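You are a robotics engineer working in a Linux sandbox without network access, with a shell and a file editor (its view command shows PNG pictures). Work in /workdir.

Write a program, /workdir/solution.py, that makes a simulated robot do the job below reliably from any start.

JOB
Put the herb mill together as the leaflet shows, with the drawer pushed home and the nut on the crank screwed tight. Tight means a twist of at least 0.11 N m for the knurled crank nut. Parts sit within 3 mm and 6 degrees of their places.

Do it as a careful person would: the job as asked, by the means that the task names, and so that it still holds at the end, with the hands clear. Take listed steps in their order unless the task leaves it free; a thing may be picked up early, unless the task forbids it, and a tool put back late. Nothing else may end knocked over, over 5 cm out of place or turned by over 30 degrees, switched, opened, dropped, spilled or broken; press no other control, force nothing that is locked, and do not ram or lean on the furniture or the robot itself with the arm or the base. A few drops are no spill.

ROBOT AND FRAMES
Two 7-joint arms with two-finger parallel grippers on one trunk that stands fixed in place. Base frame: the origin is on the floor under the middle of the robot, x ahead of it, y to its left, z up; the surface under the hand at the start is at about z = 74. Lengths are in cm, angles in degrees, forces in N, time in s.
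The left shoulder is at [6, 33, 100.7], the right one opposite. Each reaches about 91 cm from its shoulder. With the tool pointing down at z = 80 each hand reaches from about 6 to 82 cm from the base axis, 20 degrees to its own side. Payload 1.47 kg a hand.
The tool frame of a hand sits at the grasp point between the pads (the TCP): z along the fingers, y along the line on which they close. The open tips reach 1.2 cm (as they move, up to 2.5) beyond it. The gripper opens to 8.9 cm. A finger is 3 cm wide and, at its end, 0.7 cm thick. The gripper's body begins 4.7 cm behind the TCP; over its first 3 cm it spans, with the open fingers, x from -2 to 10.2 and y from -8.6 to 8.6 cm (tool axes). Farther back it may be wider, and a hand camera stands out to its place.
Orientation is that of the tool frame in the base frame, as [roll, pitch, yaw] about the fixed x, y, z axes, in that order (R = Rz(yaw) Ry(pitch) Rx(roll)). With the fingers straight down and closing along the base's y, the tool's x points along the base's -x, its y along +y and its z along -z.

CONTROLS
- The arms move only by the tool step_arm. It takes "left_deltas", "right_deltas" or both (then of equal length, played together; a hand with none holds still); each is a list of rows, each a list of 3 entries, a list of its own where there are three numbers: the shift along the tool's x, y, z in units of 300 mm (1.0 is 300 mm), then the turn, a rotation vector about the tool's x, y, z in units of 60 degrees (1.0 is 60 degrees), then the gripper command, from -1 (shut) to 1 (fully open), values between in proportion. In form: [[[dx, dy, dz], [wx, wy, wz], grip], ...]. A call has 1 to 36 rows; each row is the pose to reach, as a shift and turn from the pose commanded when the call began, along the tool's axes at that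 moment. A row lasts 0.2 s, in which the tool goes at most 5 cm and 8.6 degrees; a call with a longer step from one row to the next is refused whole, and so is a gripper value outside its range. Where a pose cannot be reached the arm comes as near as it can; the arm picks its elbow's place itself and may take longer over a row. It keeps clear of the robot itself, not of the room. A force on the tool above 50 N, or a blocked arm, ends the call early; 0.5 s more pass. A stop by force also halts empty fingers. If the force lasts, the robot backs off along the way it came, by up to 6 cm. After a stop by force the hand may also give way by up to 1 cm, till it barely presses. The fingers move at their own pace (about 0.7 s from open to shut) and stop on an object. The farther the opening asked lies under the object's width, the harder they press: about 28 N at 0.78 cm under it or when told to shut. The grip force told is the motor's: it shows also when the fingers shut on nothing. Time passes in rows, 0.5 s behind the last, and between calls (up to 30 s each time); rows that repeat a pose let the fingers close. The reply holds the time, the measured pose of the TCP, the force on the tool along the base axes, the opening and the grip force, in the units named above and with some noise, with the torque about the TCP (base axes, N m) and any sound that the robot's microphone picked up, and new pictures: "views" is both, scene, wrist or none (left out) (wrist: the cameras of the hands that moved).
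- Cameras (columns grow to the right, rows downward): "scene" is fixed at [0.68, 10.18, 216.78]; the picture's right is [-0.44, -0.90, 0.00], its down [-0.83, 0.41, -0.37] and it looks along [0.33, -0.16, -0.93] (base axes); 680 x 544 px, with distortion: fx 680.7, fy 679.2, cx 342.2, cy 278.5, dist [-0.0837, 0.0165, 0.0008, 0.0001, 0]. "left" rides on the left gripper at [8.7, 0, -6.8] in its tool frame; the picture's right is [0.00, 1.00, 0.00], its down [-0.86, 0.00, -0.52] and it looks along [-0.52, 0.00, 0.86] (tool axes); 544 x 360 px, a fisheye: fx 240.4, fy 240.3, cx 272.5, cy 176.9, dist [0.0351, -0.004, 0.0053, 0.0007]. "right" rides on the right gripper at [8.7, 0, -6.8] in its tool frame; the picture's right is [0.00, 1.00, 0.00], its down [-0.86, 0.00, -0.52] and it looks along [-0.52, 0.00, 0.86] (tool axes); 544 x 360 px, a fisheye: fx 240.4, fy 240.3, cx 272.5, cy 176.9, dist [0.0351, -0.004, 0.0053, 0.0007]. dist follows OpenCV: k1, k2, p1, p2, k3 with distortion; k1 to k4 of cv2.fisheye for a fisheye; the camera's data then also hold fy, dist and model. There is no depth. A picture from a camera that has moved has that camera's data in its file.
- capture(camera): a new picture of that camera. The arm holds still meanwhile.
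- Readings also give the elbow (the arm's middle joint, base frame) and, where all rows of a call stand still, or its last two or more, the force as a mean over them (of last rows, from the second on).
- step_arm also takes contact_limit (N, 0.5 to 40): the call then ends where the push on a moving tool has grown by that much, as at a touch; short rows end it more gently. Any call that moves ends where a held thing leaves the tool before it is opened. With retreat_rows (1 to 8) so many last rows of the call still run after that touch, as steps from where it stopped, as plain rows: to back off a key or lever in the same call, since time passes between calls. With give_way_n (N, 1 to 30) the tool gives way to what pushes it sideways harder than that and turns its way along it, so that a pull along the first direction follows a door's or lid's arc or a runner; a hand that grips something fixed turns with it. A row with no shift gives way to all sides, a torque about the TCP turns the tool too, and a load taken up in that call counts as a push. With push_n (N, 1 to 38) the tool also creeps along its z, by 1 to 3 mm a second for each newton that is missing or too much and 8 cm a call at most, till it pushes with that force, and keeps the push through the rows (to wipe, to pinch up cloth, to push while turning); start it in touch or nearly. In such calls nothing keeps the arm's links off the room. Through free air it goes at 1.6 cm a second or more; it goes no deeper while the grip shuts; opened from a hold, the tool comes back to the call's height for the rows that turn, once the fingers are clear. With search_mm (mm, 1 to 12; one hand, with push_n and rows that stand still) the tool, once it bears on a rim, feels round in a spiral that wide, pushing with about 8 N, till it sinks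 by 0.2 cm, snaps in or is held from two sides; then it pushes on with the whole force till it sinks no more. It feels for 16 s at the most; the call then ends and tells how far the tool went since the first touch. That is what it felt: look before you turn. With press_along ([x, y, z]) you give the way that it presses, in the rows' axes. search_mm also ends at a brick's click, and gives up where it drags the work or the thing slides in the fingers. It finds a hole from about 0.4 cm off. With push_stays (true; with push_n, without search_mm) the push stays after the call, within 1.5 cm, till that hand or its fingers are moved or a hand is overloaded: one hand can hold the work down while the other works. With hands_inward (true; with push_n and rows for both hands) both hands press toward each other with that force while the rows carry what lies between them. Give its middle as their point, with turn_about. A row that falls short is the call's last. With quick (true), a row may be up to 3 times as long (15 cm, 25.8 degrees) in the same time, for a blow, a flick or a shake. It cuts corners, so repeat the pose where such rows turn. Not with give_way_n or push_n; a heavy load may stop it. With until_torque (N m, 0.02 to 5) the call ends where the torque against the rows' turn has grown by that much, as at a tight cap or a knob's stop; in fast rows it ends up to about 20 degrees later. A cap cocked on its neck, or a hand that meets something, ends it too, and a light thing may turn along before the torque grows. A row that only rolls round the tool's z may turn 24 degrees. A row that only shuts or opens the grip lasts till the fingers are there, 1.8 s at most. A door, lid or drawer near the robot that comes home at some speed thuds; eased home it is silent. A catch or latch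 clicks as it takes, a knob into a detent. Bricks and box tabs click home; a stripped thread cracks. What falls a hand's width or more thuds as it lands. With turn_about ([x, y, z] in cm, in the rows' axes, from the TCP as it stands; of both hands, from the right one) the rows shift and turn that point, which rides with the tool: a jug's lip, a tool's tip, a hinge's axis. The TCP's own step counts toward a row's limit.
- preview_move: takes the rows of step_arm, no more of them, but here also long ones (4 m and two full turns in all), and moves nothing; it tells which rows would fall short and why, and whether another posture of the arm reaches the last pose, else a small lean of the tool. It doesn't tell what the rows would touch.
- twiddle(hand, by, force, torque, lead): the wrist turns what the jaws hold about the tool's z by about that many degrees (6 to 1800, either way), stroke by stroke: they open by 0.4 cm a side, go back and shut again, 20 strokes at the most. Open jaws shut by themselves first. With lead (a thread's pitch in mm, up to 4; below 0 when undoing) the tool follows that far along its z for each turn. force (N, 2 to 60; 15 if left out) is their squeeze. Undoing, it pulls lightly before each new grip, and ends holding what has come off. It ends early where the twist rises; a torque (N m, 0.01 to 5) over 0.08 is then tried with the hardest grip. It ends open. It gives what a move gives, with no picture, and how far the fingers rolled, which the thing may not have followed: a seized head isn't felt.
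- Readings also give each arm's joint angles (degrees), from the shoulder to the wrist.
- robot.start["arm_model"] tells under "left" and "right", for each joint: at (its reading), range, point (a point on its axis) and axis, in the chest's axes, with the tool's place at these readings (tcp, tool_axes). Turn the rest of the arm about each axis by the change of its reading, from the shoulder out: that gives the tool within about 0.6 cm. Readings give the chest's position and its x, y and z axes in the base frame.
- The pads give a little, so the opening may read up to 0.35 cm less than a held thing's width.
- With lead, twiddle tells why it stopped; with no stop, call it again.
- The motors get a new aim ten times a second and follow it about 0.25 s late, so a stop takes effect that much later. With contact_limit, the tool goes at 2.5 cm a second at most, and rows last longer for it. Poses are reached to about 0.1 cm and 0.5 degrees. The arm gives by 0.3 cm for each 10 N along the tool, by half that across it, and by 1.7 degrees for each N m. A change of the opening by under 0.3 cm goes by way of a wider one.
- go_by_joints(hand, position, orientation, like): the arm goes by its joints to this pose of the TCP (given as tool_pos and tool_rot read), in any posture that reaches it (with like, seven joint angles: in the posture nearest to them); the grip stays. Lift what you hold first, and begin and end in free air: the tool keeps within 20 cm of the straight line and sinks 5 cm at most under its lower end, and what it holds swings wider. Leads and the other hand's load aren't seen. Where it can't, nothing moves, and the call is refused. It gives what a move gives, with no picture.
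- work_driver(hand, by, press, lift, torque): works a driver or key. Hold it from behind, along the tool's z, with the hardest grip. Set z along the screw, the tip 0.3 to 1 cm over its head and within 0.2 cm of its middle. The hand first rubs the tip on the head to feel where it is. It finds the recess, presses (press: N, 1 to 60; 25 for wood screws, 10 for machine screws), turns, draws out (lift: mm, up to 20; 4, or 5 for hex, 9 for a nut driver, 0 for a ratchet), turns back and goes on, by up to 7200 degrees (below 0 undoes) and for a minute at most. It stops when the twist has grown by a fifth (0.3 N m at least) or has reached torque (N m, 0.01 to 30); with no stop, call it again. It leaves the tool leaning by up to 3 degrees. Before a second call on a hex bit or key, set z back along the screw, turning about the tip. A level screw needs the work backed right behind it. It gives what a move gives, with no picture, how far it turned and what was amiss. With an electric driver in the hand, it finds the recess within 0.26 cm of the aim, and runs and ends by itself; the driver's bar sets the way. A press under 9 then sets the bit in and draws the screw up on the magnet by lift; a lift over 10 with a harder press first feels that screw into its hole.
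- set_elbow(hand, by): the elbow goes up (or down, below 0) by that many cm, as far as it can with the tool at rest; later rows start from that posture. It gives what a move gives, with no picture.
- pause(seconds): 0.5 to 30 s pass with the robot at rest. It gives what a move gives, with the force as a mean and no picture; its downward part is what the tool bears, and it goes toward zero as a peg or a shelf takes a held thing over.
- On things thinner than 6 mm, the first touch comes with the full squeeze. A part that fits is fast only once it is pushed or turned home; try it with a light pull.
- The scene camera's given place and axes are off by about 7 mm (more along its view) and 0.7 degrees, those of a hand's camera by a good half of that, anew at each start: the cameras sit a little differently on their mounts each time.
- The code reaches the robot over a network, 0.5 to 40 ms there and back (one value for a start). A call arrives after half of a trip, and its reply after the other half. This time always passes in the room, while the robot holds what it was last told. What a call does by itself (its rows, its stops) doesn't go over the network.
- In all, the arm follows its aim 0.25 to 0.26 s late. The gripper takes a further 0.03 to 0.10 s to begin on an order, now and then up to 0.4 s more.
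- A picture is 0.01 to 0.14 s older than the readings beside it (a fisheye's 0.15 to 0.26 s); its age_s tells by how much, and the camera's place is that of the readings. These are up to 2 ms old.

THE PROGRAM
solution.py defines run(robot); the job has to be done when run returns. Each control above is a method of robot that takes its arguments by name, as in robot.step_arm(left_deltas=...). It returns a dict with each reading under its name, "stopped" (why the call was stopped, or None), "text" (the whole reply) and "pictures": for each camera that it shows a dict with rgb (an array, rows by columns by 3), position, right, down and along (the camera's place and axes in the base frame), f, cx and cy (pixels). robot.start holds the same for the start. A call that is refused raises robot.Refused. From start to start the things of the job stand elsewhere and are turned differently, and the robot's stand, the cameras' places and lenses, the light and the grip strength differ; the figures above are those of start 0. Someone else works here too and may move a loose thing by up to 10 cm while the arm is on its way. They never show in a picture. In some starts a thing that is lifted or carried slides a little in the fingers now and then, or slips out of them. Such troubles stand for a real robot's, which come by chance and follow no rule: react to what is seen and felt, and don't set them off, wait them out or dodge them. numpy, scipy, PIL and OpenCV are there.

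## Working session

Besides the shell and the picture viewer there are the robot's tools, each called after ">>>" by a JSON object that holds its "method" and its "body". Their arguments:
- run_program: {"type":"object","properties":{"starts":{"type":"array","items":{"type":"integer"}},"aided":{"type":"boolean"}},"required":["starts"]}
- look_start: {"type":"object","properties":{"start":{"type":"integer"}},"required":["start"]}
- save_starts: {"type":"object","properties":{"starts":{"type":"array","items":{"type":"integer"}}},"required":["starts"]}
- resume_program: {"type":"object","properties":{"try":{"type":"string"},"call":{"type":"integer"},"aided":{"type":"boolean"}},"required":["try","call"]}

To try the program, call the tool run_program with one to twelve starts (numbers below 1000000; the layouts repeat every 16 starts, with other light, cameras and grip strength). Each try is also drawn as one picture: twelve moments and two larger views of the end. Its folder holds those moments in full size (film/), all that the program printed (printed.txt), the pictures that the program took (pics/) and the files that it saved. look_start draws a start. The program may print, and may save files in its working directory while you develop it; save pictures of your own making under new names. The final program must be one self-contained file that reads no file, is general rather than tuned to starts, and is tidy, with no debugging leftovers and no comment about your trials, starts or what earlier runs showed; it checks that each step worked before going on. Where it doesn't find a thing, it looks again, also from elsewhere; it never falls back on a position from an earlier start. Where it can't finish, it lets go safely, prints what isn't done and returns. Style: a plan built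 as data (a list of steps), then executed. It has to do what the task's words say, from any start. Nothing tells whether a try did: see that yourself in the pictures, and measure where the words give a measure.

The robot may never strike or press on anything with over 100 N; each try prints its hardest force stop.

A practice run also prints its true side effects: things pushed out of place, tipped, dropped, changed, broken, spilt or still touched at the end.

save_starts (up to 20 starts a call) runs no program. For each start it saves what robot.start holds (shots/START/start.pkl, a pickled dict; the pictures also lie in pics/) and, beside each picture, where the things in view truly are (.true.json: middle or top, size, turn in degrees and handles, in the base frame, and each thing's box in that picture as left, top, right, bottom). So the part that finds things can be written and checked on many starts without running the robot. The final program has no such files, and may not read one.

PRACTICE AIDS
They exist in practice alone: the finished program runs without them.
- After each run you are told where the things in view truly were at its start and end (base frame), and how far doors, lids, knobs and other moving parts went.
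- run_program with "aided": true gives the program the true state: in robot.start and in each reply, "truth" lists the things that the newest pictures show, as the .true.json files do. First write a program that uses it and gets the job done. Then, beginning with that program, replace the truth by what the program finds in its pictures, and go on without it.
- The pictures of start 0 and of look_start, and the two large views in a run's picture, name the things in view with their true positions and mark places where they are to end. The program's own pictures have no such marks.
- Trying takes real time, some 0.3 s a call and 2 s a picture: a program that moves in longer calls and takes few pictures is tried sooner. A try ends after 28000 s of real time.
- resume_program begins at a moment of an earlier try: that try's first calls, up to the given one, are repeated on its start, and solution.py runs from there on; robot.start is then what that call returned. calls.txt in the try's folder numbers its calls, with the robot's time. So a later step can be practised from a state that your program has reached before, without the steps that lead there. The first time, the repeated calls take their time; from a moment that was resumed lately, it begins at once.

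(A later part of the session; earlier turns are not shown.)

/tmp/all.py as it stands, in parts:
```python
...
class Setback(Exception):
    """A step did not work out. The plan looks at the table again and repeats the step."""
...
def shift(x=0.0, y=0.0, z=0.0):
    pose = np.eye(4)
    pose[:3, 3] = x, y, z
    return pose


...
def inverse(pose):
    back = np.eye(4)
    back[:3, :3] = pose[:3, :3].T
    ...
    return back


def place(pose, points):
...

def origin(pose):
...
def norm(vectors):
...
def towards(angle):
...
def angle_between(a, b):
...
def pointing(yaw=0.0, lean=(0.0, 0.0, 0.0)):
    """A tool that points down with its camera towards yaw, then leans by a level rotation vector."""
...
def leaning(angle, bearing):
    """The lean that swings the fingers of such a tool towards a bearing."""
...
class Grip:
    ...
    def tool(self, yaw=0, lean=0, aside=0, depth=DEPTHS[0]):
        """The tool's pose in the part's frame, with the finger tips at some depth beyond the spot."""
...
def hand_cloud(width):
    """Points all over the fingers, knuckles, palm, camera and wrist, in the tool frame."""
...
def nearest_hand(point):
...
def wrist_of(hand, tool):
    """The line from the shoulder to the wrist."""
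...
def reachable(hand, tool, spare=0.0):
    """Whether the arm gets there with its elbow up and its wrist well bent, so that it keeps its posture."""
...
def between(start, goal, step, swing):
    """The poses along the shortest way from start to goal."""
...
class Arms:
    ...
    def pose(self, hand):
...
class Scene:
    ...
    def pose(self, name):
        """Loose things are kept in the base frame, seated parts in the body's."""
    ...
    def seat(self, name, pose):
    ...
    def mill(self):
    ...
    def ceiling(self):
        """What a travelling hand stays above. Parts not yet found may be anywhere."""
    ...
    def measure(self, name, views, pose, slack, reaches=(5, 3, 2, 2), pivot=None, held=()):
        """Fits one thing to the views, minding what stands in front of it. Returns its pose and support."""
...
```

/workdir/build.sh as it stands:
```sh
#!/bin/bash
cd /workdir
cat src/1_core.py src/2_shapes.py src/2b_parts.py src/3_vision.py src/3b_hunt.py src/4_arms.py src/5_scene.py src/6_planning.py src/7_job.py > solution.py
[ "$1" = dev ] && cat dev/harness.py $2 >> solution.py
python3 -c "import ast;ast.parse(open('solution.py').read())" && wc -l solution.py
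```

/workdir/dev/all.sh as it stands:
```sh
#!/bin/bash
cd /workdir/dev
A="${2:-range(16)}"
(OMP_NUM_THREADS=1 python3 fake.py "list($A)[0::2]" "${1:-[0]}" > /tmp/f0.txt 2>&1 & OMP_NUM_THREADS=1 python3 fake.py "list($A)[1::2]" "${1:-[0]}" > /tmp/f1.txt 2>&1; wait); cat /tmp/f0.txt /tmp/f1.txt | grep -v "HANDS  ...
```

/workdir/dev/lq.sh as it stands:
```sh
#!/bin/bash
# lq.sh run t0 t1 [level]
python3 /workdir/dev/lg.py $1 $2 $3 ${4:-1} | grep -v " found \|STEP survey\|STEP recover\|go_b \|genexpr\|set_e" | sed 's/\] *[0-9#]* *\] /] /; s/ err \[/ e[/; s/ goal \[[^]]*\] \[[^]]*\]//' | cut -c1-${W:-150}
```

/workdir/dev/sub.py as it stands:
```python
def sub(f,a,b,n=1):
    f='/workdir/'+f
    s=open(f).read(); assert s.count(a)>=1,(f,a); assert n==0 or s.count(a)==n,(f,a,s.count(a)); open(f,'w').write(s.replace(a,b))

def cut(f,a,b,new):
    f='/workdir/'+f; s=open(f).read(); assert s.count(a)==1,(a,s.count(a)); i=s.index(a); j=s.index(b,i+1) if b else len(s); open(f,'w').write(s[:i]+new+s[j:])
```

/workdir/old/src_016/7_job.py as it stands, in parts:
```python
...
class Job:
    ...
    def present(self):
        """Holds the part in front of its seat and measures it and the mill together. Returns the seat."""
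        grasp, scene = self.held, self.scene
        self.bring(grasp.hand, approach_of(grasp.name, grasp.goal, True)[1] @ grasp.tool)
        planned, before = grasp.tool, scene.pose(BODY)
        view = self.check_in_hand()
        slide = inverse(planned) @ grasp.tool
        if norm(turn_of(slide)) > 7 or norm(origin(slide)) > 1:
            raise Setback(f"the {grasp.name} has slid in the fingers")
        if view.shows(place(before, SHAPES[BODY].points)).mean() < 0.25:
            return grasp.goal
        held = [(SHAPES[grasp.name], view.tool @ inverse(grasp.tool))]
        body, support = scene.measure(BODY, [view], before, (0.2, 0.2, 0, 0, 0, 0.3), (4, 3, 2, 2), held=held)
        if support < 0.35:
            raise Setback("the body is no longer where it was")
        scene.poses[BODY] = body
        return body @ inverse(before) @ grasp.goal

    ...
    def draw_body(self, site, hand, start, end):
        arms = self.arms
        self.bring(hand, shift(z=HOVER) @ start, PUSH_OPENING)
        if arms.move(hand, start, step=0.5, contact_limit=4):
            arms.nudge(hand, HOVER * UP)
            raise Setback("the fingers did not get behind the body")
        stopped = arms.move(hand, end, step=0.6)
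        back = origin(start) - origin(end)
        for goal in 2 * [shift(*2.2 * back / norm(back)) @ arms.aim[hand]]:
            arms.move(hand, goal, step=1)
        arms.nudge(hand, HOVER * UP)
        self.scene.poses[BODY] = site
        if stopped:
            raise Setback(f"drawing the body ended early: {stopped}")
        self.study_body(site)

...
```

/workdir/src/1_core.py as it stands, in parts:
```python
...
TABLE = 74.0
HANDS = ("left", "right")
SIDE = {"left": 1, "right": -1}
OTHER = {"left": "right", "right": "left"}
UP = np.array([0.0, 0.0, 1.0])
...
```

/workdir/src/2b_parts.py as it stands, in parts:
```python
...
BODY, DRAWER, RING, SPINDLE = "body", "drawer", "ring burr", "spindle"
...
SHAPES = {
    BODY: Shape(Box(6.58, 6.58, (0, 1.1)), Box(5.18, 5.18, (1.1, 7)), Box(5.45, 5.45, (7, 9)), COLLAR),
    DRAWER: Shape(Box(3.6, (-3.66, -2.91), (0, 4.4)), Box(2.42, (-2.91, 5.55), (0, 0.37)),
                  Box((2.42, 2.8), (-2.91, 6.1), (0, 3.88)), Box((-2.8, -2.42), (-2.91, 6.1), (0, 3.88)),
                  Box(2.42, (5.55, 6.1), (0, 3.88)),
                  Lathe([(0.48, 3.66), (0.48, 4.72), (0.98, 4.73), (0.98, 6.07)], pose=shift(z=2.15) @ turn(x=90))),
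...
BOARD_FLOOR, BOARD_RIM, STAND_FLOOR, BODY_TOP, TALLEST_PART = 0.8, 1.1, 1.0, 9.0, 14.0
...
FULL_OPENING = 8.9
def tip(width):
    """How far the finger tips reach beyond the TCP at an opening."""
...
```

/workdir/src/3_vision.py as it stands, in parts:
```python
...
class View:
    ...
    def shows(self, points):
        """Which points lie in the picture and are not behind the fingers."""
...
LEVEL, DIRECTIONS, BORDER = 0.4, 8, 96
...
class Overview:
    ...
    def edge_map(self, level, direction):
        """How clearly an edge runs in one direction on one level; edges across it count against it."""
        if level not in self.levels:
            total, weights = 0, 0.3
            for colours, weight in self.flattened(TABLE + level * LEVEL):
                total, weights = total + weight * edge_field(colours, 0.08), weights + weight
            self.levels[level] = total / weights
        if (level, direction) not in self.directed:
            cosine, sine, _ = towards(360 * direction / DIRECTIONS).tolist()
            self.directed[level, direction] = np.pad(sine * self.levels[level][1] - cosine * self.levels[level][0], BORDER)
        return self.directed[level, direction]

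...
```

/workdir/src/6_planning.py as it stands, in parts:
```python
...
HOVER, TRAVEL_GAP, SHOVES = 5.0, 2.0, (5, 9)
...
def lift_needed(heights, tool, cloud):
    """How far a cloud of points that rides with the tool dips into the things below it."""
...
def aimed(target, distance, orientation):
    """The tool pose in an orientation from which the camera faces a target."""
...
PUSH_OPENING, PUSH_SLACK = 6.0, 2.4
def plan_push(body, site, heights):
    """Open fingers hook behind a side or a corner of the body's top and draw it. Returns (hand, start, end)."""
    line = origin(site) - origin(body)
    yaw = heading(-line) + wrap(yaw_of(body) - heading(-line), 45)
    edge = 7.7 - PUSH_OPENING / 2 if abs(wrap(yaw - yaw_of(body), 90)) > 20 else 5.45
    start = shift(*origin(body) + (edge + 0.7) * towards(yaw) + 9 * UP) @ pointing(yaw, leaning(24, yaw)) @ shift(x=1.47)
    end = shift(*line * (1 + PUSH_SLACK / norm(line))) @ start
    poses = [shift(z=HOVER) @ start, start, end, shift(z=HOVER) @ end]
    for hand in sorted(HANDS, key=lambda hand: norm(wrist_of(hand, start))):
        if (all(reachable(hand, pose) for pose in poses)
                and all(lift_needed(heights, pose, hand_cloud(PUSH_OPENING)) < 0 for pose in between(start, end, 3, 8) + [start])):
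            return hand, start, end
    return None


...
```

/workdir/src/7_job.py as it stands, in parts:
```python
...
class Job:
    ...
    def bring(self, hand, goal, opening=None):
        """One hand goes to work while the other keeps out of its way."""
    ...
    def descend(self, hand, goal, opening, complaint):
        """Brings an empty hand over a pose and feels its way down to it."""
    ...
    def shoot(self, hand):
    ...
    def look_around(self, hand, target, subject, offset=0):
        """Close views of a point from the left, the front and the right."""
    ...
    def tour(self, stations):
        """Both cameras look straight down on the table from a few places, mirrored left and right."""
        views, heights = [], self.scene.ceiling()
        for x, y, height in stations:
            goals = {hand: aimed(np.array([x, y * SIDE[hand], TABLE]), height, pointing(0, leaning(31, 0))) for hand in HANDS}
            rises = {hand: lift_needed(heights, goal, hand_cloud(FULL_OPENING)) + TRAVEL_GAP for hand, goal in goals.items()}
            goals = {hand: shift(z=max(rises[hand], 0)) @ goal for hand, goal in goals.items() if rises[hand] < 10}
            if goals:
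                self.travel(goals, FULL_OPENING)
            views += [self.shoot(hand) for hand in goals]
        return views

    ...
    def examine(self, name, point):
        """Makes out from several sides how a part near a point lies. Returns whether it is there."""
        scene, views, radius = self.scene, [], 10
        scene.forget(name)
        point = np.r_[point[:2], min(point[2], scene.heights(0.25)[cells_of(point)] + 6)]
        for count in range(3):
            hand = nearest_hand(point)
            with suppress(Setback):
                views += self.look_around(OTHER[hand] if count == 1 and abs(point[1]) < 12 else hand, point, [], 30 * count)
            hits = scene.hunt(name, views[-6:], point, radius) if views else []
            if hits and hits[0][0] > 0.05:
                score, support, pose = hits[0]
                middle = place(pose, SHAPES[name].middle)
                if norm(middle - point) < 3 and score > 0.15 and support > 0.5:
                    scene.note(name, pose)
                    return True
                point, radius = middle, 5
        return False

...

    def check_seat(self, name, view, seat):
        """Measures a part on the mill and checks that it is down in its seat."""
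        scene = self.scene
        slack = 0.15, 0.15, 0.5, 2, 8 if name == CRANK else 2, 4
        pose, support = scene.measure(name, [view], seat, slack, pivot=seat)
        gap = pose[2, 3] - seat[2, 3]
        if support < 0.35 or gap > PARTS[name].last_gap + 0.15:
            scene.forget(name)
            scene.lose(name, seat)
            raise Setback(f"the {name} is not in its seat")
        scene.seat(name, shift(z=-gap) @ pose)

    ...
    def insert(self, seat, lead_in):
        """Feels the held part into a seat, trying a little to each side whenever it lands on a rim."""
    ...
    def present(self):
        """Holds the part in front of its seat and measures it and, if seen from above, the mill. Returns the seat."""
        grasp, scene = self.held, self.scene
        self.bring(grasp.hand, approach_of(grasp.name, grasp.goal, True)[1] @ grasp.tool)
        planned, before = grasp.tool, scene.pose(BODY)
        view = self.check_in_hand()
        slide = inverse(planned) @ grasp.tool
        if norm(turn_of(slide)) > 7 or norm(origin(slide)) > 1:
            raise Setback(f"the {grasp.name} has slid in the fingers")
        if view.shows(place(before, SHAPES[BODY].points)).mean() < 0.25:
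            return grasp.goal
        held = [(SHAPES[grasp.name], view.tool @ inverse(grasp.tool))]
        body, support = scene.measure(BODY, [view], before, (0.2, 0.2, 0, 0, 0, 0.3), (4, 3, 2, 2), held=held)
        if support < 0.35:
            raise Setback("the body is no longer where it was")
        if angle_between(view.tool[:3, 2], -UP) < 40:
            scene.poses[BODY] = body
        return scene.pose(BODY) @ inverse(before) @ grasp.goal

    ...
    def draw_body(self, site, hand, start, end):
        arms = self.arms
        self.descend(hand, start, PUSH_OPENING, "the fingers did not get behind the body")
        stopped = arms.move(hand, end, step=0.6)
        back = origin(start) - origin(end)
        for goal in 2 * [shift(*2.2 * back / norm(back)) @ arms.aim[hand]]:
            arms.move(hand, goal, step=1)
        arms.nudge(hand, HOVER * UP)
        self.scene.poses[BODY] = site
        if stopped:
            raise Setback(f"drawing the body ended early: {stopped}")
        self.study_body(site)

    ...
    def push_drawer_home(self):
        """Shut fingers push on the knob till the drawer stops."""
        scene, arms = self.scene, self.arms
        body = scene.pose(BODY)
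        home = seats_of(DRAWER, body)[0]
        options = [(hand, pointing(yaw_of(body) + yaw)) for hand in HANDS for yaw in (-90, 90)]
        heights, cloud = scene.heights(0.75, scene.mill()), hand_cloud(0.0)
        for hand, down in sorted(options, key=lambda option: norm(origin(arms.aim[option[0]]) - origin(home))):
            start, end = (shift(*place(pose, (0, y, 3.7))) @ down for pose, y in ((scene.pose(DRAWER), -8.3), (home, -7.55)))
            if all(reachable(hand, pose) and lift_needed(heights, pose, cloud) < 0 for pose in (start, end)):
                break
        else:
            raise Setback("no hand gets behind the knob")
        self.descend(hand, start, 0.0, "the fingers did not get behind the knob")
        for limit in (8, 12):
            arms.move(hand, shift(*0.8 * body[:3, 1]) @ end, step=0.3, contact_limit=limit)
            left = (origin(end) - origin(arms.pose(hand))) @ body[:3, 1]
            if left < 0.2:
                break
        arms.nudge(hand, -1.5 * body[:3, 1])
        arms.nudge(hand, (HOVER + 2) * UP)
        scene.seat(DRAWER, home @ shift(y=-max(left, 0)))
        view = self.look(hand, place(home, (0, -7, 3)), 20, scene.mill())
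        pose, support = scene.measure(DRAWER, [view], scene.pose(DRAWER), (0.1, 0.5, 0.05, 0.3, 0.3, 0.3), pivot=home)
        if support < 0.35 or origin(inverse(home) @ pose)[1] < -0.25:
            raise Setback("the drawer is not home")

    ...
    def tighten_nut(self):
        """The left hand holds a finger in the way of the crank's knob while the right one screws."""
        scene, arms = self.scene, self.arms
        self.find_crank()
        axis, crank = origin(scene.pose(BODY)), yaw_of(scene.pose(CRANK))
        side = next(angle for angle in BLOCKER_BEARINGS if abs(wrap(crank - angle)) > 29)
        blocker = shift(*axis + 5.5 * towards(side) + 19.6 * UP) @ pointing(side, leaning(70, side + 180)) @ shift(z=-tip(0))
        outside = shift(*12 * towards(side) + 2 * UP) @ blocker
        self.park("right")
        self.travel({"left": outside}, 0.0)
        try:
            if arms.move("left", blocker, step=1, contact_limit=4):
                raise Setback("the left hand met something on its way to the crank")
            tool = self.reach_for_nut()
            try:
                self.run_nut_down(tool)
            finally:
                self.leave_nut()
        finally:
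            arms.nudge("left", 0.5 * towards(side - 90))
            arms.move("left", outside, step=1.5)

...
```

```bash
cd /workdir/dev && cat > /tmp/e4.py <<'EOF'
import sys; sys.path.insert(0,'/workdir/dev')
from sub import *
sub('src/3_vision.py','''            self.directed[level, direction] = np.pad(sine * self.levels[level][1] - cosine * self.levels[level][0], BORDER)
''','''            chart = sine * self.levels[level][1] - cosine * self.levels[level][0]
            self.directed[level, direction] = np.pad(chart, BORDER)
''')
sub('src/6_planning.py','''    start = shift(*origin(body) + (edge + 0.7) * towards(yaw) + 9 * UP) @ pointing(yaw, leaning(24, yaw)) @ shift(x=1.47)
''','''    behind = origin(body) + (edge + 0.7) * towards(yaw) + BODY_TOP * UP
    start = shift(*behind) @ pointing(yaw, leaning(24, yaw)) @ shift(x=1.47)
''')
sub('src/6_planning.py','''    for hand in sorted(HANDS, key=lambda hand: norm(wrist_of(hand, start))):
        if (all(reachable(hand, pose) for pose in poses)
                and all(lift_needed(heights, pose, hand_cloud(PUSH_OPENING)) < 0 for pose in between(start, end, 3, 8) + [start])):
''','''    track = [start, *between(start, end, 3, 8)]
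    for hand in sorted(HANDS, key=lambda hand: norm(wrist_of(hand, start))):
        if (all(reachable(hand, pose) for pose in poses)
                and all(lift_needed(heights, pose, hand_cloud(PUSH_OPENING)) < 0 for pose in track)):
''')
cut('src/7_job.py','''        views, heights = [], self.scene.ceiling()
''','''            if goals:''','''        views, heights, camera_down = [], self.scene.ceiling(), pointing(0, leaning(31, 0))
        for x, y, height in stations:
            goals = {}
            for hand in HANDS:
                goal = aimed(np.array([x, y * SIDE[hand], TABLE]), height, camera_down)
                rise = lift_needed(heights, goal, hand_cloud(FULL_OPENING)) + TRAVEL_GAP
                if rise < 10:
                    goals[hand] = shift(z=max(rise, 0)) @ goal
''')
sub('src/7_job.py','''            hand = nearest_hand(point)
            with suppress(Setback):
                views += self.look_around(OTHER[hand] if count == 1 and abs(point[1]) < 12 else hand, point, [], 30 * count)
''','''            hand = OTHER[nearest_hand(point)] if count == 1 and abs(point[1]) < 12 else nearest_hand(point)
            with suppress(Setback):
                views += self.look_around(hand, point, [], 30 * count)
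''')
sub('src/7_job.py','''        for hand, down in sorted(options, key=lambda option: norm(origin(arms.aim[option[0]]) - origin(home))):
            start, end = (shift(*place(pose, (0, y, 3.7))) @ down for pose, y in ((scene.pose(DRAWER), -8.3), (home, -7.55)))
''','''        points = place(scene.pose(DRAWER), (0, -8.3, 3.7)), place(home, (0, -7.55, 3.7))
        for hand, down in sorted(options, key=lambda option: norm(origin(arms.aim[option[0]]) - origin(home))):
            start, end = (shift(*point) @ down for point in points)
''')
sub('src/7_job.py','''        blocker = shift(*axis + 5.5 * towards(side) + 19.6 * UP) @ pointing(side, leaning(70, side + 180)) @ shift(z=-tip(0))
''','''        tips = axis + 5.5 * towards(side) + 19.6 * UP
        blocker = shift(*tips) @ pointing(side, leaning(70, side + 180)) @ shift(z=-tip(0))
''')
cut('src/7_job.py','''        if view.shows(place(before, SHAPES[BODY].points)).mean() < 0.25:''','''        return scene.pose(BODY) @ inverse(before)''','''        self.check_body(view, [(SHAPES[grasp.name], view.tool @ inverse(grasp.tool))])
''')
sub('src/7_job.py','''measures it and, if seen from above, the mill. Returns the seat."""''','''measures it and the mill together. Returns the seat."""''')
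sub('src/7_job.py','''    def check_seat(self, name, view, seat):''','''    def check_body(self, view, held=()):
        """Checks that the body has not been moved. A view from above also refines its pose."""
        scene, before = self.scene, self.scene.pose(BODY)
        if view.shows(place(before, SHAPES[BODY].points)).mean() > 0.25:
            body, support = scene.measure(BODY, [view], before, (0.2, 0.2, 0, 0, 0, 0.3), (4, 3, 2, 2), held=held)
            if support < 0.35:
                raise Setback("the body is no longer where it was")
            if angle_between(view.tool[:3, 2], -UP) < 40:
                scene.poses[BODY] = body

    def check_seat(self, name, view, seat):''')
sub('src/7_job.py','''        self.descend(hand, start, PUSH_OPENING, "the fingers did not get behind the body")
''','''        self.bring(hand, shift(z=HOVER) @ start, PUSH_OPENING)
        self.check_body(self.shoot(hand))
        self.descend(hand, start, PUSH_OPENING, "the fingers did not get behind the body")
''')
EOF
python3 /tmp/e4.py; cd /workdir; awk 'length>120{print FILENAME":"FNR": "$0}' src/*.py; cd dev; ./all.sh '[0]' '[0,1,2,7]'; cd ..; ./build.sh dev
```

```text
L0 s0 t=564 calls=223 pics=57 cpu=21 err=0.07 crank=4 site=(47,0) sep=1 pushR10 dra~L draL rinR spiL hopR covR craR nutR
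L2 s0 t=559 calls=226 pics=58 cpu=25 err=0.07 crank=4 site=(51,5) sep=1 cra~L pushL9 dra~L draR rinL spiL hopR covR craL nutR
L1 s0 t=623 calls=245 pics=63 cpu=27 err=0.07 crank=4 site=(57,0) sep=2 pushR12 draL rin~L24 rinL spiL hopR cov~R8 covR cra~R16 craL nutR
L7 s0 t=629 calls=256 pics=63 cpu=28 err=0.07 crank=4 site=(53,7) sep=1 rin~L cra~L pushL21 draL rinL spiL hopR cov~L24 covR craR nut~R8 nutR
2222 solution.py
```

>>> {"method": "run_program", "body": {"starts": [124,125,126,127,128,132,130,139,146,155,133,136], "aided": true}}

```text
start 124: the program ran to its end; ended at 593 s after 320 calls; force stops 0; side effects: none; picture: runs/021_start124/film.png
truly, at the start (base frame, cm): herb mill body middle [45.0, -0.5, 78.8], turned -58.0 degrees; powder drawer middle [61.0, 34.2, 77.0], turned -155.0 degrees; ring burr middle [75.3, 12.7, 75.1], turned 1.0 degrees; burr spindle middle [63.3, 18.3, 81.4], turned -90.0 degrees; brass hopper middle [41.2, -16.1, 76.8], turned -106.0 degrees; hopper cover middle [66.7, -50.9, 75.2], turned -153.0 degrees; mill crank middle [64.9, -19.9, 76.7], turned 167.0 degrees; knurled crank nut middle [74.0, -40.5, 75.7], turned -44.0 degrees
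truly, at the end (base frame, cm): herb mill body middle [45.0, -0.5, 78.8], turned -58.0 degrees; powder drawer middle [43.1, -1.7, 78.4], turned -58.0 degrees; ring burr middle [45.0, -0.4, 84.1], turned -58.0 degrees; brass hopper middle [45.0, -0.5, 87.0], turned -75.0 degrees; hopper cover middle [45.1, -0.5, 90.4], turned -75.0 degrees; mill crank middle [47.2, -3.5, 93.6], turned -54.0 degrees; knurled crank nut middle [45.0, -0.5, 93.6], turned 49.0 degrees; crank board middle [66.0, -31.2, 74.5], turned -93.0 degrees; burr board middle [58.8, 26.4, 75.5], turned -90.0 degrees
[593] The herb mill is put together.

start 125: the program ran to its end; ended at 702 s after 371 calls; force stops 0; side effects: none; picture: runs/021_start125/film.png
truly, at the start (base frame, cm): herb mill body middle [71.4, 13.5, 78.8], turned -151.0 degrees; powder drawer middle [65.3, 53.8, 77.0], turned -105.0 degrees; ring burr middle [63.5, 33.0, 76.1], turned -42.0 degrees; burr spindle middle [73.5, 37.9, 81.4], turned -88.0 degrees; brass hopper middle [82.0, -17.7, 76.8], turned -78.0 degrees; hopper cover middle [67.2, -18.0, 76.0], turned -152.0 degrees; mill crank middle [52.0, 13.1, 75.9], turned 23.0 degrees; knurled crank nut middle [52.4, -9.3, 74.9], turned -27.0 degrees
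truly, at the end (base frame, cm): herb mill body middle [56.5, 4.5, 78.8], turned -149.0 degrees; powder drawer middle [55.4, 6.5, 78.4], turned -149.0 degrees; ring burr middle [56.6, 4.5, 84.1], turned -150.0 degrees; brass hopper middle [56.6, 4.5, 87.0], turned -3.0 degrees; hopper cover middle [56.5, 4.5, 90.4], turned -120.0 degrees; mill crank middle [53.5, 2.3, 93.6], turned -145.0 degrees; knurled crank nut middle [56.5, 4.5, 93.6], turned -109.0 degrees; burr board middle [68.7, 45.7, 75.5], turned -88.0 degrees; crank board middle [68.3, -18.0, 74.5], turned -91.0 degrees
[702] The herb mill is put together.

start 126: the program ran to its end; ended at 1078 s after 567 calls; force stops 0; side effects: none; picture: runs/021_start126/film.png
truly, at the start (base frame, cm): herb mill body middle [70.7, 15.4, 78.8], turned 68.0 degrees; powder drawer middle [51.4, 19.3, 76.2], turned 10.0 degrees; ring burr middle [80.2, 29.4, 75.1], turned -150.0 degrees; burr spindle middle [68.6, 33.2, 81.4], turned -90.0 degrees; brass hopper middle [59.9, -12.2, 77.6], turned -50.0 degrees; hopper cover middle [76.7, -23.2, 75.5], turned 166.0 degrees; mill crank middle [55.0, 6.1, 75.9], turned -24.0 degrees; knurled crank nut middle [56.6, -24.8, 75.7], turned -148.0 degrees
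truly, at the end (base frame, cm): herb mill body middle [52.2, 10.5, 78.8], turned 66.0 degrees; powder drawer middle [54.3, 9.6, 78.4], turned 66.0 degrees; ring burr middle [52.2, 10.5, 84.1], turned -114.0 degrees; brass hopper middle [52.1, 10.4, 87.0], turned -27.0 degrees; hopper cover middle [52.2, 10.5, 90.4], turned 165.0 degrees; mill crank middle [40.7, -4.6, 75.2], turned -6.0 degrees; knurled crank nut middle [52.2, 10.5, 94.4], turned -4.0 degrees; burr board middle [64.1, 41.2, 75.5], turned -90.0 degrees; crank board middle [64.1, -20.8, 74.5], turned -95.0 degrees
[403] put the cover on: the cover slipped out of the fingers
[527] start the nut on its thread: the nut slipped out of the fingers
[730] screw the nut tight: the crank is not to be seen on the mill
[759] screw the nut tight: the crank is not to be seen on the mill
[792] screw the nut tight: the crank is not to be seen on the mill
[823] screw the nut tight: the crank is not to be seen on the mill
[853] screw the nut tight: the crank is not to be seen on the mill
[883] screw the nut tight: the crank is not to be seen on the mill
[915] screw the nut tight: the crank is not to be seen on the mill
[945] screw the nut tight: the crank is not to be seen on the mill
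[977] screw the nut tight: the crank is not to be seen on the mill
[1008] screw the nut tight: the crank is not to be seen on the mill
[1041] screw the nut tight: the crank is not to be seen on the mill
[1071] screw the nut tight: the crank is not to be seen on the mill
[1071] Not done: screw the nut tight; turn the crank to the side; check the finished mill

start 127: the program ran to its end; ended at 674 s after 366 calls; force stops 0; side effects: none; picture: runs/021_start127/film.png
truly, at the start (base frame, cm): herb mill body middle [54.9, 19.8, 78.8], turned -165.0 degrees; powder drawer middle [59.7, 53.8, 77.0], turned 70.0 degrees; ring burr middle [68.8, 15.4, 75.1], turned -72.0 degrees; burr spindle middle [61.3, 40.3, 81.4], turned -100.0 degrees; brass hopper middle [39.9, -19.7, 76.8], turned 153.0 degrees; hopper cover middle [66.9, -24.4, 76.0], turned -12.0 degrees; mill crank middle [57.5, -18.6, 76.7], turned -36.0 degrees; knurled crank nut middle [60.4, 6.3, 74.9], turned -132.0 degrees; crank board middle [61.9, -13.2, 74.5], turned -100.0 degrees
truly, at the end (base frame, cm): herb mill body middle [47.5, 14.0, 78.8], turned -167.0 degrees; powder drawer middle [47.0, 16.3, 78.4], turned -167.0 degrees; ring burr middle [47.4, 14.0, 84.1], turned -168.0 degrees; brass hopper middle [47.5, 14.1, 87.0], turned 166.0 degrees; hopper cover middle [47.4, 14.0, 90.4], turned 4.0 degrees; mill crank middle [43.9, 12.9, 93.6], turned -163.0 degrees; knurled crank nut middle [47.4, 14.0, 93.6], turned -3.0 degrees; burr board middle [58.3, 49.0, 75.5], turned -100.0 degrees; crank board middle [61.9, -13.2, 74.5], turned -100.0 degrees
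[203] seat the ring burr in the notches: the ring burr is no longer where it was
[674] The herb mill is put together.

start 128: the program ran to its end; ended at 600 s after 314 calls; force stops 0; side effects: none; picture: runs/021_start128/film.png
truly, at the start (base frame, cm): herb mill body middle [58.1, -1.8, 78.8], turned 71.0 degrees; powder drawer middle [62.0, 29.5, 77.0], turned -90.0 degrees; ring burr middle [36.7, 8.2, 75.1], turned -85.0 degrees; burr spindle middle [66.6, 14.0, 81.4], turned -90.0 degrees; brass hopper middle [57.2, -15.6, 76.8], turned -14.0 degrees; hopper cover middle [45.7, -18.0, 75.2], turned 97.0 degrees; mill crank middle [40.4, -39.0, 75.9], turned 28.0 degrees; knurled crank nut middle [57.2, -32.8, 75.7], turned 138.0 degrees; burr board middle [62.1, 22.0, 75.5], turned -90.0 degrees
truly, at the end (base frame, cm): herb mill body middle [49.0, 0.6, 78.8], turned 69.0 degrees; powder drawer middle [51.2, -0.2, 78.4], turned 69.0 degrees; ring burr middle [48.9, 0.6, 84.1], turned 68.0 degrees; brass hopper middle [48.9, 0.6, 87.0], turned 9.0 degrees; hopper cover middle [49.0, 0.6, 90.4], turned 121.0 degrees; mill crank middle [50.1, 4.1, 93.6], turned 71.0 degrees; knurled crank nut middle [49.0, 0.6, 93.6], turned -131.0 degrees; crank board middle [61.1, -35.2, 74.5], turned -87.0 degrees; burr board middle [62.1, 22.0, 75.5], turned -90.0 degrees; mill leaflet middle [88.4, -24.8, 87.3], turned -84.0 degrees
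[600] The herb mill is put together.

start 132: the program ran to its end; ended at 797 s after 430 calls; force stops 0; side effects: none; picture: runs/021_start132/film.png
truly, at the start (base frame, cm): herb mill body middle [58.7, -3.7, 78.8], turned -68.0 degrees; powder drawer middle [72.4, 2.4, 76.2], turned -180.0 degrees; ring burr middle [42.8, -13.1, 75.1], turned -1.0 degrees; burr spindle middle [67.7, 20.8, 81.4], turned -65.0 degrees; brass hopper middle [65.1, -18.9, 76.8], turned 62.0 degrees; hopper cover middle [42.6, -27.6, 75.2], turned 77.0 degrees; mill crank middle [38.7, -49.3, 75.9], turned 33.0 degrees; knurled crank nut middle [66.2, -48.3, 75.7], turned -65.0 degrees; burr board middle [60.2, 26.1, 75.5], turned -65.0 degrees
truly, at the end (base frame, cm): herb mill body middle [58.7, -3.7, 78.8], turned -68.0 degrees; powder drawer middle [56.6, -4.6, 78.4], turned -68.0 degrees; ring burr middle [58.8, -3.8, 84.1], turned 111.0 degrees; brass hopper middle [58.7, -3.8, 87.0], turned 83.0 degrees; hopper cover middle [58.7, -3.8, 90.4], turned -114.0 degrees; mill crank middle [60.3, -7.1, 93.6], turned -64.0 degrees; knurled crank nut middle [58.7, -3.8, 93.6], turned -115.0 degrees; crank board middle [61.8, -39.8, 74.5], turned -90.0 degrees; burr board middle [60.2, 26.1, 75.5], turned -65.0 degrees
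[327] put the cover on: the cover slipped out of the fingers
[797] The herb mill is put together.

start 130: the program ran to its end; ended at 618 s after 327 calls; force stops 0; side effects: none; picture: runs/021_start130/film.png
truly, at the start (base frame, cm): herb mill body middle [60.5, 0.1, 78.8], turned 82.0 degrees; powder drawer middle [52.9, 37.5, 77.0], turned -84.0 degrees; ring burr middle [70.5, 20.3, 75.1], turned 121.0 degrees; burr spindle middle [59.1, 22.6, 81.4], turned -84.0 degrees; brass hopper middle [62.6, -31.9, 77.6], turned -40.0 degrees; hopper cover middle [69.1, -14.9, 75.2], turned 143.0 degrees; mill crank middle [48.2, 6.0, 75.9], turned 95.0 degrees; knurled crank nut middle [37.1, -31.1, 74.9], turned -117.0 degrees; burr board middle [53.8, 30.1, 75.5], turned -84.0 degrees
truly, at the end (base frame, cm): herb mill body middle [52.2, 2.7, 78.8], turned 84.0 degrees; powder drawer middle [54.5, 2.5, 78.4], turned 84.0 degrees; ring burr middle [52.3, 2.7, 84.1], turned 85.0 degrees; brass hopper middle [52.2, 2.7, 87.0], turned -2.0 degrees; hopper cover middle [52.2, 2.7, 90.4], turned -177.0 degrees; mill crank middle [52.5, 6.4, 93.6], turned 86.0 degrees; knurled crank nut middle [52.3, 2.7, 93.6], turned 150.0 degrees; crank board middle [59.7, -34.4, 74.5], turned -90.0 degrees; burr board middle [53.8, 30.1, 75.5], turned -84.0 degrees
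[618] The herb mill is put together.

start 139: the program ran to its end; ended at 805 s after 484 calls; force stops 0; side effects: none; picture: runs/021_start139/film.png
truly, at the start (base frame, cm): herb mill body middle [67.1, -8.1, 78.8], turned -110.0 degrees; powder drawer middle [56.5, 31.0, 77.0], turned -136.0 degrees; ring burr middle [48.7, 9.1, 75.7], turned 0.0 degrees; burr spindle middle [62.7, 17.2, 81.4], turned -82.0 degrees; brass hopper middle [40.2, -21.6, 76.8], turned -85.0 degrees; hopper cover middle [62.7, -38.1, 76.0], turned -6.0 degrees; mill crank middle [36.4, -30.8, 75.9], turned 7.0 degrees; knurled crank nut middle [56.2, -37.0, 75.7], turned -126.0 degrees; crank board middle [62.7, -32.7, 74.5], turned -96.0 degrees; burr board middle [57.2, 24.6, 75.5], turned -83.0 degrees
truly, at the end (base frame, cm): herb mill body middle [56.4, -4.1, 78.8], turned -111.0 degrees; powder drawer middle [54.2, -3.3, 78.4], turned -111.0 degrees; ring burr middle [56.3, -4.2, 84.1], turned 69.0 degrees; brass hopper middle [56.4, -4.2, 87.0], turned -61.0 degrees; hopper cover middle [56.3, -4.1, 90.4], turned 30.0 degrees; mill crank middle [55.3, -7.7, 93.6], turned -107.0 degrees; knurled crank nut middle [56.4, -4.1, 93.6], turned 155.0 degrees; crank board middle [62.7, -32.7, 74.5], turned -96.0 degrees; burr board middle [57.2, 24.6, 75.5], turned -83.0 degrees
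[340] set the spindle through the ring: the spindle has slid in the fingers
[805] The herb mill is put together.

start 146: the program ran to its end; ended at 1008 s after 492 calls; force stops 1, the hardest at 50 N; side effects: none; picture: runs/021_start146/film.png
truly, at the start (base frame, cm): herb mill body middle [60.5, 0.1, 78.8], turned 82.0 degrees; powder drawer middle [52.9, 37.5, 77.0], turned -84.0 degrees; ring burr middle [70.5, 20.3, 75.1], turned 121.0 degrees; burr spindle middle [59.1, 22.6, 81.4], turned -84.0 degrees; brass hopper middle [62.6, -31.9, 77.6], turned -40.0 degrees; hopper cover middle [69.1, -14.9, 75.2], turned 143.0 degrees; mill crank middle [48.2, 6.0, 75.9], turned 95.0 degrees; knurled crank nut middle [37.1, -31.1, 74.9], turned -117.0 degrees; crank board middle [59.7, -34.4, 74.5], turned -90.0 degrees; burr board middle [53.8, 30.1, 75.5], turned -84.0 degrees
truly, at the end (base frame, cm): herb mill body middle [52.5, 2.6, 78.8], turned 84.0 degrees; powder drawer middle [54.8, 2.4, 78.4], turned 84.0 degrees; ring burr middle [52.6, 2.6, 84.1], turned 85.0 degrees; brass hopper middle [52.6, 2.6, 87.0], turned -1.0 degrees; hopper cover middle [52.5, 2.6, 90.4], turned 178.0 degrees; mill crank middle [52.6, 6.3, 93.6], turned 88.0 degrees; knurled crank nut middle [52.5, 2.6, 93.6], turned -121.0 degrees; crank board middle [59.7, -34.4, 74.5], turned -90.0 degrees; burr board middle [53.8, 30.1, 75.5], turned -84.0 degrees
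[118] slide the drawer into the body: the crank slipped out of the fingers
[283] slide the drawer into the body: the drawer slipped out of the fingers
[548] put the crank on the square: the crank slipped out of the fingers
[641] start the nut on its thread: the nut slipped out of the fingers
[1008] The herb mill is put together.

start 155: the program ran to its end; ended at 862 s after 516 calls; force stops 0; side effects: none; picture: runs/021_start155/film.png
truly, at the start (base frame, cm): herb mill body middle [67.1, -8.1, 78.8], turned -110.0 degrees; powder drawer middle [56.5, 31.0, 77.0], turned -135.0 degrees; ring burr middle [48.7, 9.2, 75.7], turned 0.0 degrees; burr spindle middle [62.7, 17.2, 81.4], turned -82.0 degrees; brass hopper middle [40.2, -21.6, 76.8], turned -85.0 degrees; hopper cover middle [62.7, -38.1, 76.0], turned -6.0 degrees; mill crank middle [36.4, -30.8, 75.9], turned 7.0 degrees; knurled crank nut middle [56.2, -37.0, 75.7], turned -126.0 degrees; burr board middle [57.2, 24.6, 75.5], turned -83.0 degrees
truly, at the end (base frame, cm): herb mill body middle [56.7, -4.2, 78.8], turned -111.0 degrees; powder drawer middle [54.5, -3.5, 78.4], turned -111.0 degrees; ring burr middle [56.7, -4.2, 84.1], turned 69.0 degrees; brass hopper middle [56.7, -4.2, 87.0], turned -62.0 degrees; hopper cover middle [56.7, -4.2, 90.4], turned 18.0 degrees; mill crank middle [55.6, -7.7, 93.6], turned -107.0 degrees; knurled crank nut middle [56.7, -4.2, 93.6], turned 136.0 degrees; crank board middle [62.7, -32.6, 74.5], turned -96.0 degrees; burr board middle [57.2, 24.6, 75.5], turned -83.0 degrees
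[266] seat the ring burr in the notches: the fingers met something on their way to the ring burr
[412] seat the ring burr in the notches: the ring burr does not go in
[862] The herb mill is put together.

start 133: the program ran to its end; ended at 657 s after 352 calls; force stops 0; side effects: none; picture: runs/021_start133/film.png
truly, at the start (base frame, cm): herb mill body middle [61.2, 14.9, 78.8], turned -101.0 degrees; powder drawer middle [69.6, 51.0, 77.0], turned -93.0 degrees; ring burr middle [74.4, 8.8, 75.1], turned 103.0 degrees; burr spindle middle [73.3, 35.3, 81.4], turned -93.0 degrees; brass hopper middle [68.4, -15.1, 77.6], turned -77.0 degrees; hopper cover middle [71.9, 0.5, 75.2], turned -5.0 degrees; mill crank middle [44.1, -0.6, 75.9], turned -5.0 degrees; knurled crank nut middle [71.1, -29.3, 75.7], turned -85.0 degrees
truly, at the end (base frame, cm): herb mill body middle [52.3, 10.6, 78.8], turned -101.0 degrees; powder drawer middle [50.0, 11.0, 78.4], turned -101.0 degrees; ring burr middle [52.3, 10.5, 84.1], turned 79.0 degrees; brass hopper middle [52.4, 10.6, 87.0], turned -42.0 degrees; hopper cover middle [52.3, 10.6, 90.4], turned -4.0 degrees; mill crank middle [51.9, 7.0, 93.6], turned -96.0 degrees; knurled crank nut middle [52.3, 10.6, 93.6], turned -167.0 degrees; burr board middle [69.3, 43.5, 75.5], turned -93.0 degrees; crank board middle [63.2, -18.6, 74.5], turned -87.0 degrees
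[657] The herb mill is put together.

start 136: the program ran to its end; ended at 899 s after 497 calls; force stops 0; side effects: none; picture: runs/021_start136/film.png
truly, at the start (base frame, cm): herb mill body middle [42.6, 10.3, 78.8], turned -112.0 degrees; powder drawer middle [63.7, 49.7, 77.0], turned -88.0 degrees; ring burr middle [59.8, 17.5, 75.1], turned -35.0 degrees; burr spindle middle [68.8, 34.4, 81.4], turned -88.0 degrees; brass hopper middle [66.1, 5.7, 76.8], turned -76.0 degrees; hopper cover middle [56.6, -26.5, 76.0], turned -46.0 degrees; mill crank middle [41.2, -10.4, 75.9], turned -119.0 degrees; knurled crank nut middle [74.0, -6.9, 74.9], turned -76.0 degrees; burr board middle [64.0, 42.2, 75.5], turned -88.0 degrees; crank board middle [59.1, -16.8, 74.5], turned -90.0 degrees
truly, at the end (base frame, cm): herb mill body middle [42.6, 10.3, 78.8], turned -112.0 degrees; powder drawer middle [40.5, 11.1, 78.4], turned -112.0 degrees; ring burr middle [42.7, 10.3, 84.1], turned -112.0 degrees; brass hopper middle [42.7, 10.3, 87.0], turned -98.0 degrees; hopper cover middle [42.6, 10.3, 90.4], turned 18.0 degrees; mill crank middle [41.4, 6.8, 93.6], turned -109.0 degrees; knurled crank nut middle [42.6, 10.3, 93.6], turned -161.0 degrees; burr board middle [64.0, 42.2, 75.5], turned -88.0 degrees; crank board middle [59.1, -16.8, 74.5], turned -90.0 degrees
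[140] slide the drawer into the body: the drawer is no longer where it was
[281] seat the ring burr in the notches: the ring burr slipped out of the fingers
[545] start the nut on its thread: the nut slipped out of the fingers
[899] The herb mill is put together.
```

```bash
cd /workdir; W=190 dev/lq.sh 021_start126 470 735 | grep -v "home_in" | head -70
```

```text
[ 471 #246] PICK cover True right lean 0 twist 5 w 2.52 e[-0.03 -0.07 -0.02 -0. ] tt 0
[ 475 #248] check_in_hand cover 0.73 [52.17 10.37 95.71] yaw -69.1 tilt 0.8 moved [-0. -0.03 0.05] e[-0.13 -0.03 0.11 -0. ] tt 0
[ 475 #248] check_in_hand cover 0.76 [52.2 10.38 95.76] yaw -69.1 tilt 1.0 moved [ 0.02 -0.02 0.1 ] e[-0.1 -0.02 0.16 0. ] tt 0
[ 475 #248] check_body body 0.78 [52.32 10.52 74. ] yaw 66.1 tilt 0.0 moved [0.09 0.16 0. ] e[ 0.12 0.02 -0. 0.11] tt 0
[ 481 #250] step mount/insert {cl: 3} r [52.26 10.5 92.98] F[-0.6, -0.8, 0.2] w2.52 ['row 22 (right): FORCE']
[ 481 #250] INSERTED cover [ 0.01 -0.07 -0. ]
[ 483 #253] check_seat cover 0.71 [52.28 10.58 89.35] yaw -69.1 tilt 0.3 moved [-0.01 0.07 0.15] e[-0.02 -0.02 0.15 0. ] tt 0
[ 483 #253] STEP mount crank real 821
[ 487 #255] update crank 0.66 [ 34.4 -11.07 74. ] yaw -59.9 tilt 0.0 moved [-0. -0.02 -0. ] e[-0.05 0.02 0. 0.08] tt 0
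[ 491 #257] update crank 0.74 [ 34.52 -11.21 74. ] yaw -60.0 tilt 0.0 moved [ 0.12 -0.13 -0. ] e[ 0.07 -0.11 0. -0.05] tt 0
[ 498 #264] PICK crank True right lean 0 twist 83 w 2.22 e[ 0.1 -0.1 -0.01 0.2 ] tt 0
[ 502 #266] check_in_hand crank 0.70 [52.22 10.65 95.75] yaw -111.7 tilt 0.4 moved [ 0.01 -0.05 0. ] e[-0.07 -0.18 0.05 0.28] tt 0
[ 502 #266] check_in_hand crank 0.74 [52.09 10.34 95.42] yaw -111.6 tilt 3.3 moved [-0.12 -0.36 -0.33] e[-0.2 -0.49 -0.28 0.37] tt 0
[ 502 #266] check_body body 0.79 [52.23 10.48 74. ] yaw 66.1 tilt 0.0 moved [-0.09 -0.05 0. ] e[ 0.03 -0.02 -0. 0.07] tt 0
[ 509 #271] step mount/insert {cl: 3} r [52.27 10.56 94.43] F[-0.2, -1.0, 0.4] w2.22 ['row 13 (right): FORCE']
[ 509 #271] INSERTED crank [-0.06 0.03 0.01]
[ 511 #274] check_seat crank 0.70 [52.18 10.16 91.65] yaw -113.2 tilt 7.7 moved [-0.07 -0.34 -0.1 ] e[ 0.04 -0.05 1.05 -0.21] tt 9
[ 511 #274] STEP start_nut real 871
[ 516 #276] update nut 0.87 [ 56.52 -24.85 74.8 ] yaw 0.0 tilt 0.0 moved [-0.07 -0.02 0. ] e[-0.08 -0.05 0. 0. ] tt 0
[ 518 #278] update nut 0.74 [ 56.58 -24.8 74.8 ] yaw 0.0 tilt 0.0 moved [ 0.06 0.04 -0. ] e[-0.02 -0. -0. 0. ] tt 0
[ 523 #282] PICK nut True right lean 0 twist 6 w 2.78 e[-0.01 0.03 0.01 -0. ] tt 0
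[ 526 #283] step start_nut/present {} r [61.24 -4.01 89.26] F[-0.4, 1.5, 2.0] w0.0 ['row 12 (right): the held thing left the tool']
[ 527 #284] start the nut on its thread: the nut slipped out of the fingers
[ 546 #298] SUSPECTS nut [[60.0, -14.0, 76.0], [58.0, 76.0, 76.0], [86.0, 76.0, 76.0] [61.24 -4.01 87.1 ] [60.6, -14.4, 75.7]
[ 571 #306] HUNT 3v r10 score 0.69 nut 0.64 [ 60.58 -14.42 75.86] tilt 168 [[60.6, -14.4, 75.7], 0]
[ 571 #306] HUNT 3v r10 score 0.64 nut 0.83 [ 60.57 -14.37 75.69] tilt 0 e[-0.03 0.02 -0. 0. ] tt 0
[ 571 #306] STEP start_nut real 971
[ 590 #312] HUNT 3v r10 score 0.65 nut 0.55 [ 60.57 -14.44 75.85] tilt 166 [[60.6, -14.4, 75.7], 0]
[ 590 #312] HUNT 3v r10 score 0.62 nut 0.83 [ 60.56 -14.39 75.69] tilt 0 e[-0.05 0.01 -0. -0. ] tt 0
[ 590 #312] STEP set_aside nut real 998
[ 621 #316] update nut 0.55 [ 60.47 -14.59 76.71] yaw -47.5 tilt 165.7 moved [-0. 0.05 -0.01] e[-0.13 -0.19 1.91 0. ] tt 0
[ 624 #318] step fetch/set_aside/pick {cl: 5} l [ 61.15 -13.02 77.85] F[-0.9, 0.2, 0.0] w5.01 ['the left forearm leant on something, up to 7 N']
[ 624 #319] step fetch/set_aside/pick {} l [ 61.15 -13.03 77.85] F[0.4, 0.0, 0.8] w5.01 ['the left forearm leant on something, up to 5 N']
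[ 625 #320] step fetch/set_aside/pick {} l [ 61.17 -13.03 77.86] F[-0.2, -0.3, -0.2] w5.01 ['the left forearm leant on something, up to 8 N']
[ 626 #321] step fetch/set_aside/pick {} l [ 61.11 -12.99 77.86] F[0.3, -0.1, -0.3] w5.01 ['the left forearm leant on something, up to 8 N']
[ 626 #322] step fetch/set_aside/pick {} l [ 61.02 -12.94 77.87] F[-0.3, 0.4, -0.3] w5.01 ['the left forearm leant on something, up to 9 N']
[ 628 #323] step fetch/set_aside/pick {} l [ 60.96 -12.96 77.86] F[-0.3, -1.0, -0.2] w2.79 ['the left forearm leant on something, up to 13 N']
[ 628 #323] PICK nut False left lean 110 twist -70 w 2.79 e[-0.13 -0.18 1.97 -0. ] tt 0
[ 628 #323] PUT nut [39.99 -7.42 75.17] 72
[ 633 #324] step fetch/set_aside/put_down {} l [40.73 -8.24 78.81] F[-0.2, 0.1, -1.2] w2.78 ['the left forearm leant on something, up to 9 N', 'heard: thud']
[ 635 #325] step fetch/set_aside/put_down {cl: 3} l [40.74 -8.19 76.9 ] F[0.3, 0.3, 0.0] w2.78 ['row 9 (left): FORCE']
[ 658 #335] HUNT 3v r10 score 0.51 nut 0.57 [38.6 -7.32 75.47] tilt 88 [[38.7, -7.3, 75.4], 90]
[ 658 #335] HUNT 3v r10 score 0.44 nut 0.52 [38.89 -7.46 75.44] tilt 82 [[38.7, -7.3, 75.4], 90]
[ 658 #335] STEP set_aside nut real 1108
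[ 667 #337] update nut 0.67 [37.83 -6.97 75.41] yaw -117.0 tilt 88.2 moved [ 0.03 -0.04 -0.03] e[-0.87 0.33 1.41 -0. ] tt 90
[ 672 #341] PICK nut False right lean 70 twist -63 w 2.78 e[-0.89 0.39 1.46 0. ] tt 90
[ 672 #341] PUT nut [39. -7. 74.] 0
[ 679 #343] set_ fetch/set_aside/put_down {'hand': 'right', 'by': 10} r [39.45 -8.55 78.72] F[-0.6, 0.0, -0.8] w2.78 []
[ 682 #344] step fetch/set_aside/put_down {cl: 3} r [39.38 -8.53 76.55] F[0.7, 0.3, 0.4] w2.78 ['row 9 (right): FORCE']
[ 696 #350] update nut 0.63 [38.98 -6.86 74. ] yaw 0.0 tilt 0.0 moved [-0.03 0.14 -0. ] e[ 0.08 0.04 -0. 0. ] tt 0
[ 699 #352] update nut 0.68 [38.93 -6.91 74. ] yaw -0.0 tilt 0.0 moved [-0.05 -0.05 -0. ] e[ 0.03 -0.01 -0. -0. ] tt 0
[ 706 #359] PICK nut True right lean 0 twist 7 w 2.75 e[-0.02 0.02 -0.02 -0. ] tt 0
[ 710 #361] check_in_hand nut 0.78 [52.24 10.56 96.02] yaw 56.0 tilt 0.1 moved [ 0.01 -0.06 0.02] e[ 0.04 -0.04 0.02 -0. ] tt 0
[ 710 #361] check_in_hand nut 0.82 [52.27 10.45 95.94] yaw 56.0 tilt 1.3 moved [ 0.05 -0.17 -0.06] e[ 0.07 -0.15 -0.06 -0. ] tt 0
[ 710 #361] check_body body 0.78 [52.19 10.53 74. ] yaw 66.1 tilt 0.0 moved [-0.04 0.06 0. ] e[-0.01 0.03 -0. 0.13] tt 0
[ 714 #365] step start_nut/insert {cl: 3} r [52.23 10.53 96.53] F[-0.2, -0.7, 0.4] w2.75 ['row 7 (right): FORCE']
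[ 714 #365] INSERTED nut [ 0. -0.05 -0.02]
[ 721 #368] step start_nut {cl: 2} r [52.17 10.44 96.48] F[0.8, 0.3, -0.8] w2.75 ['row 4 (right): FORCE']
[ 724 #371] STEP tighten_nut real 1217
[ 730 #373] find_crank crank 0.10 [52.09 10.12 91.74] yaw -129.5 tilt 1.3 moved [-0.05 -0.1 -0.01] e[ 15.07 14.33 17.84 -123.53] tt 90
[ 730 #373] screw the nut tight: the crank is not to be seen on the mill
```

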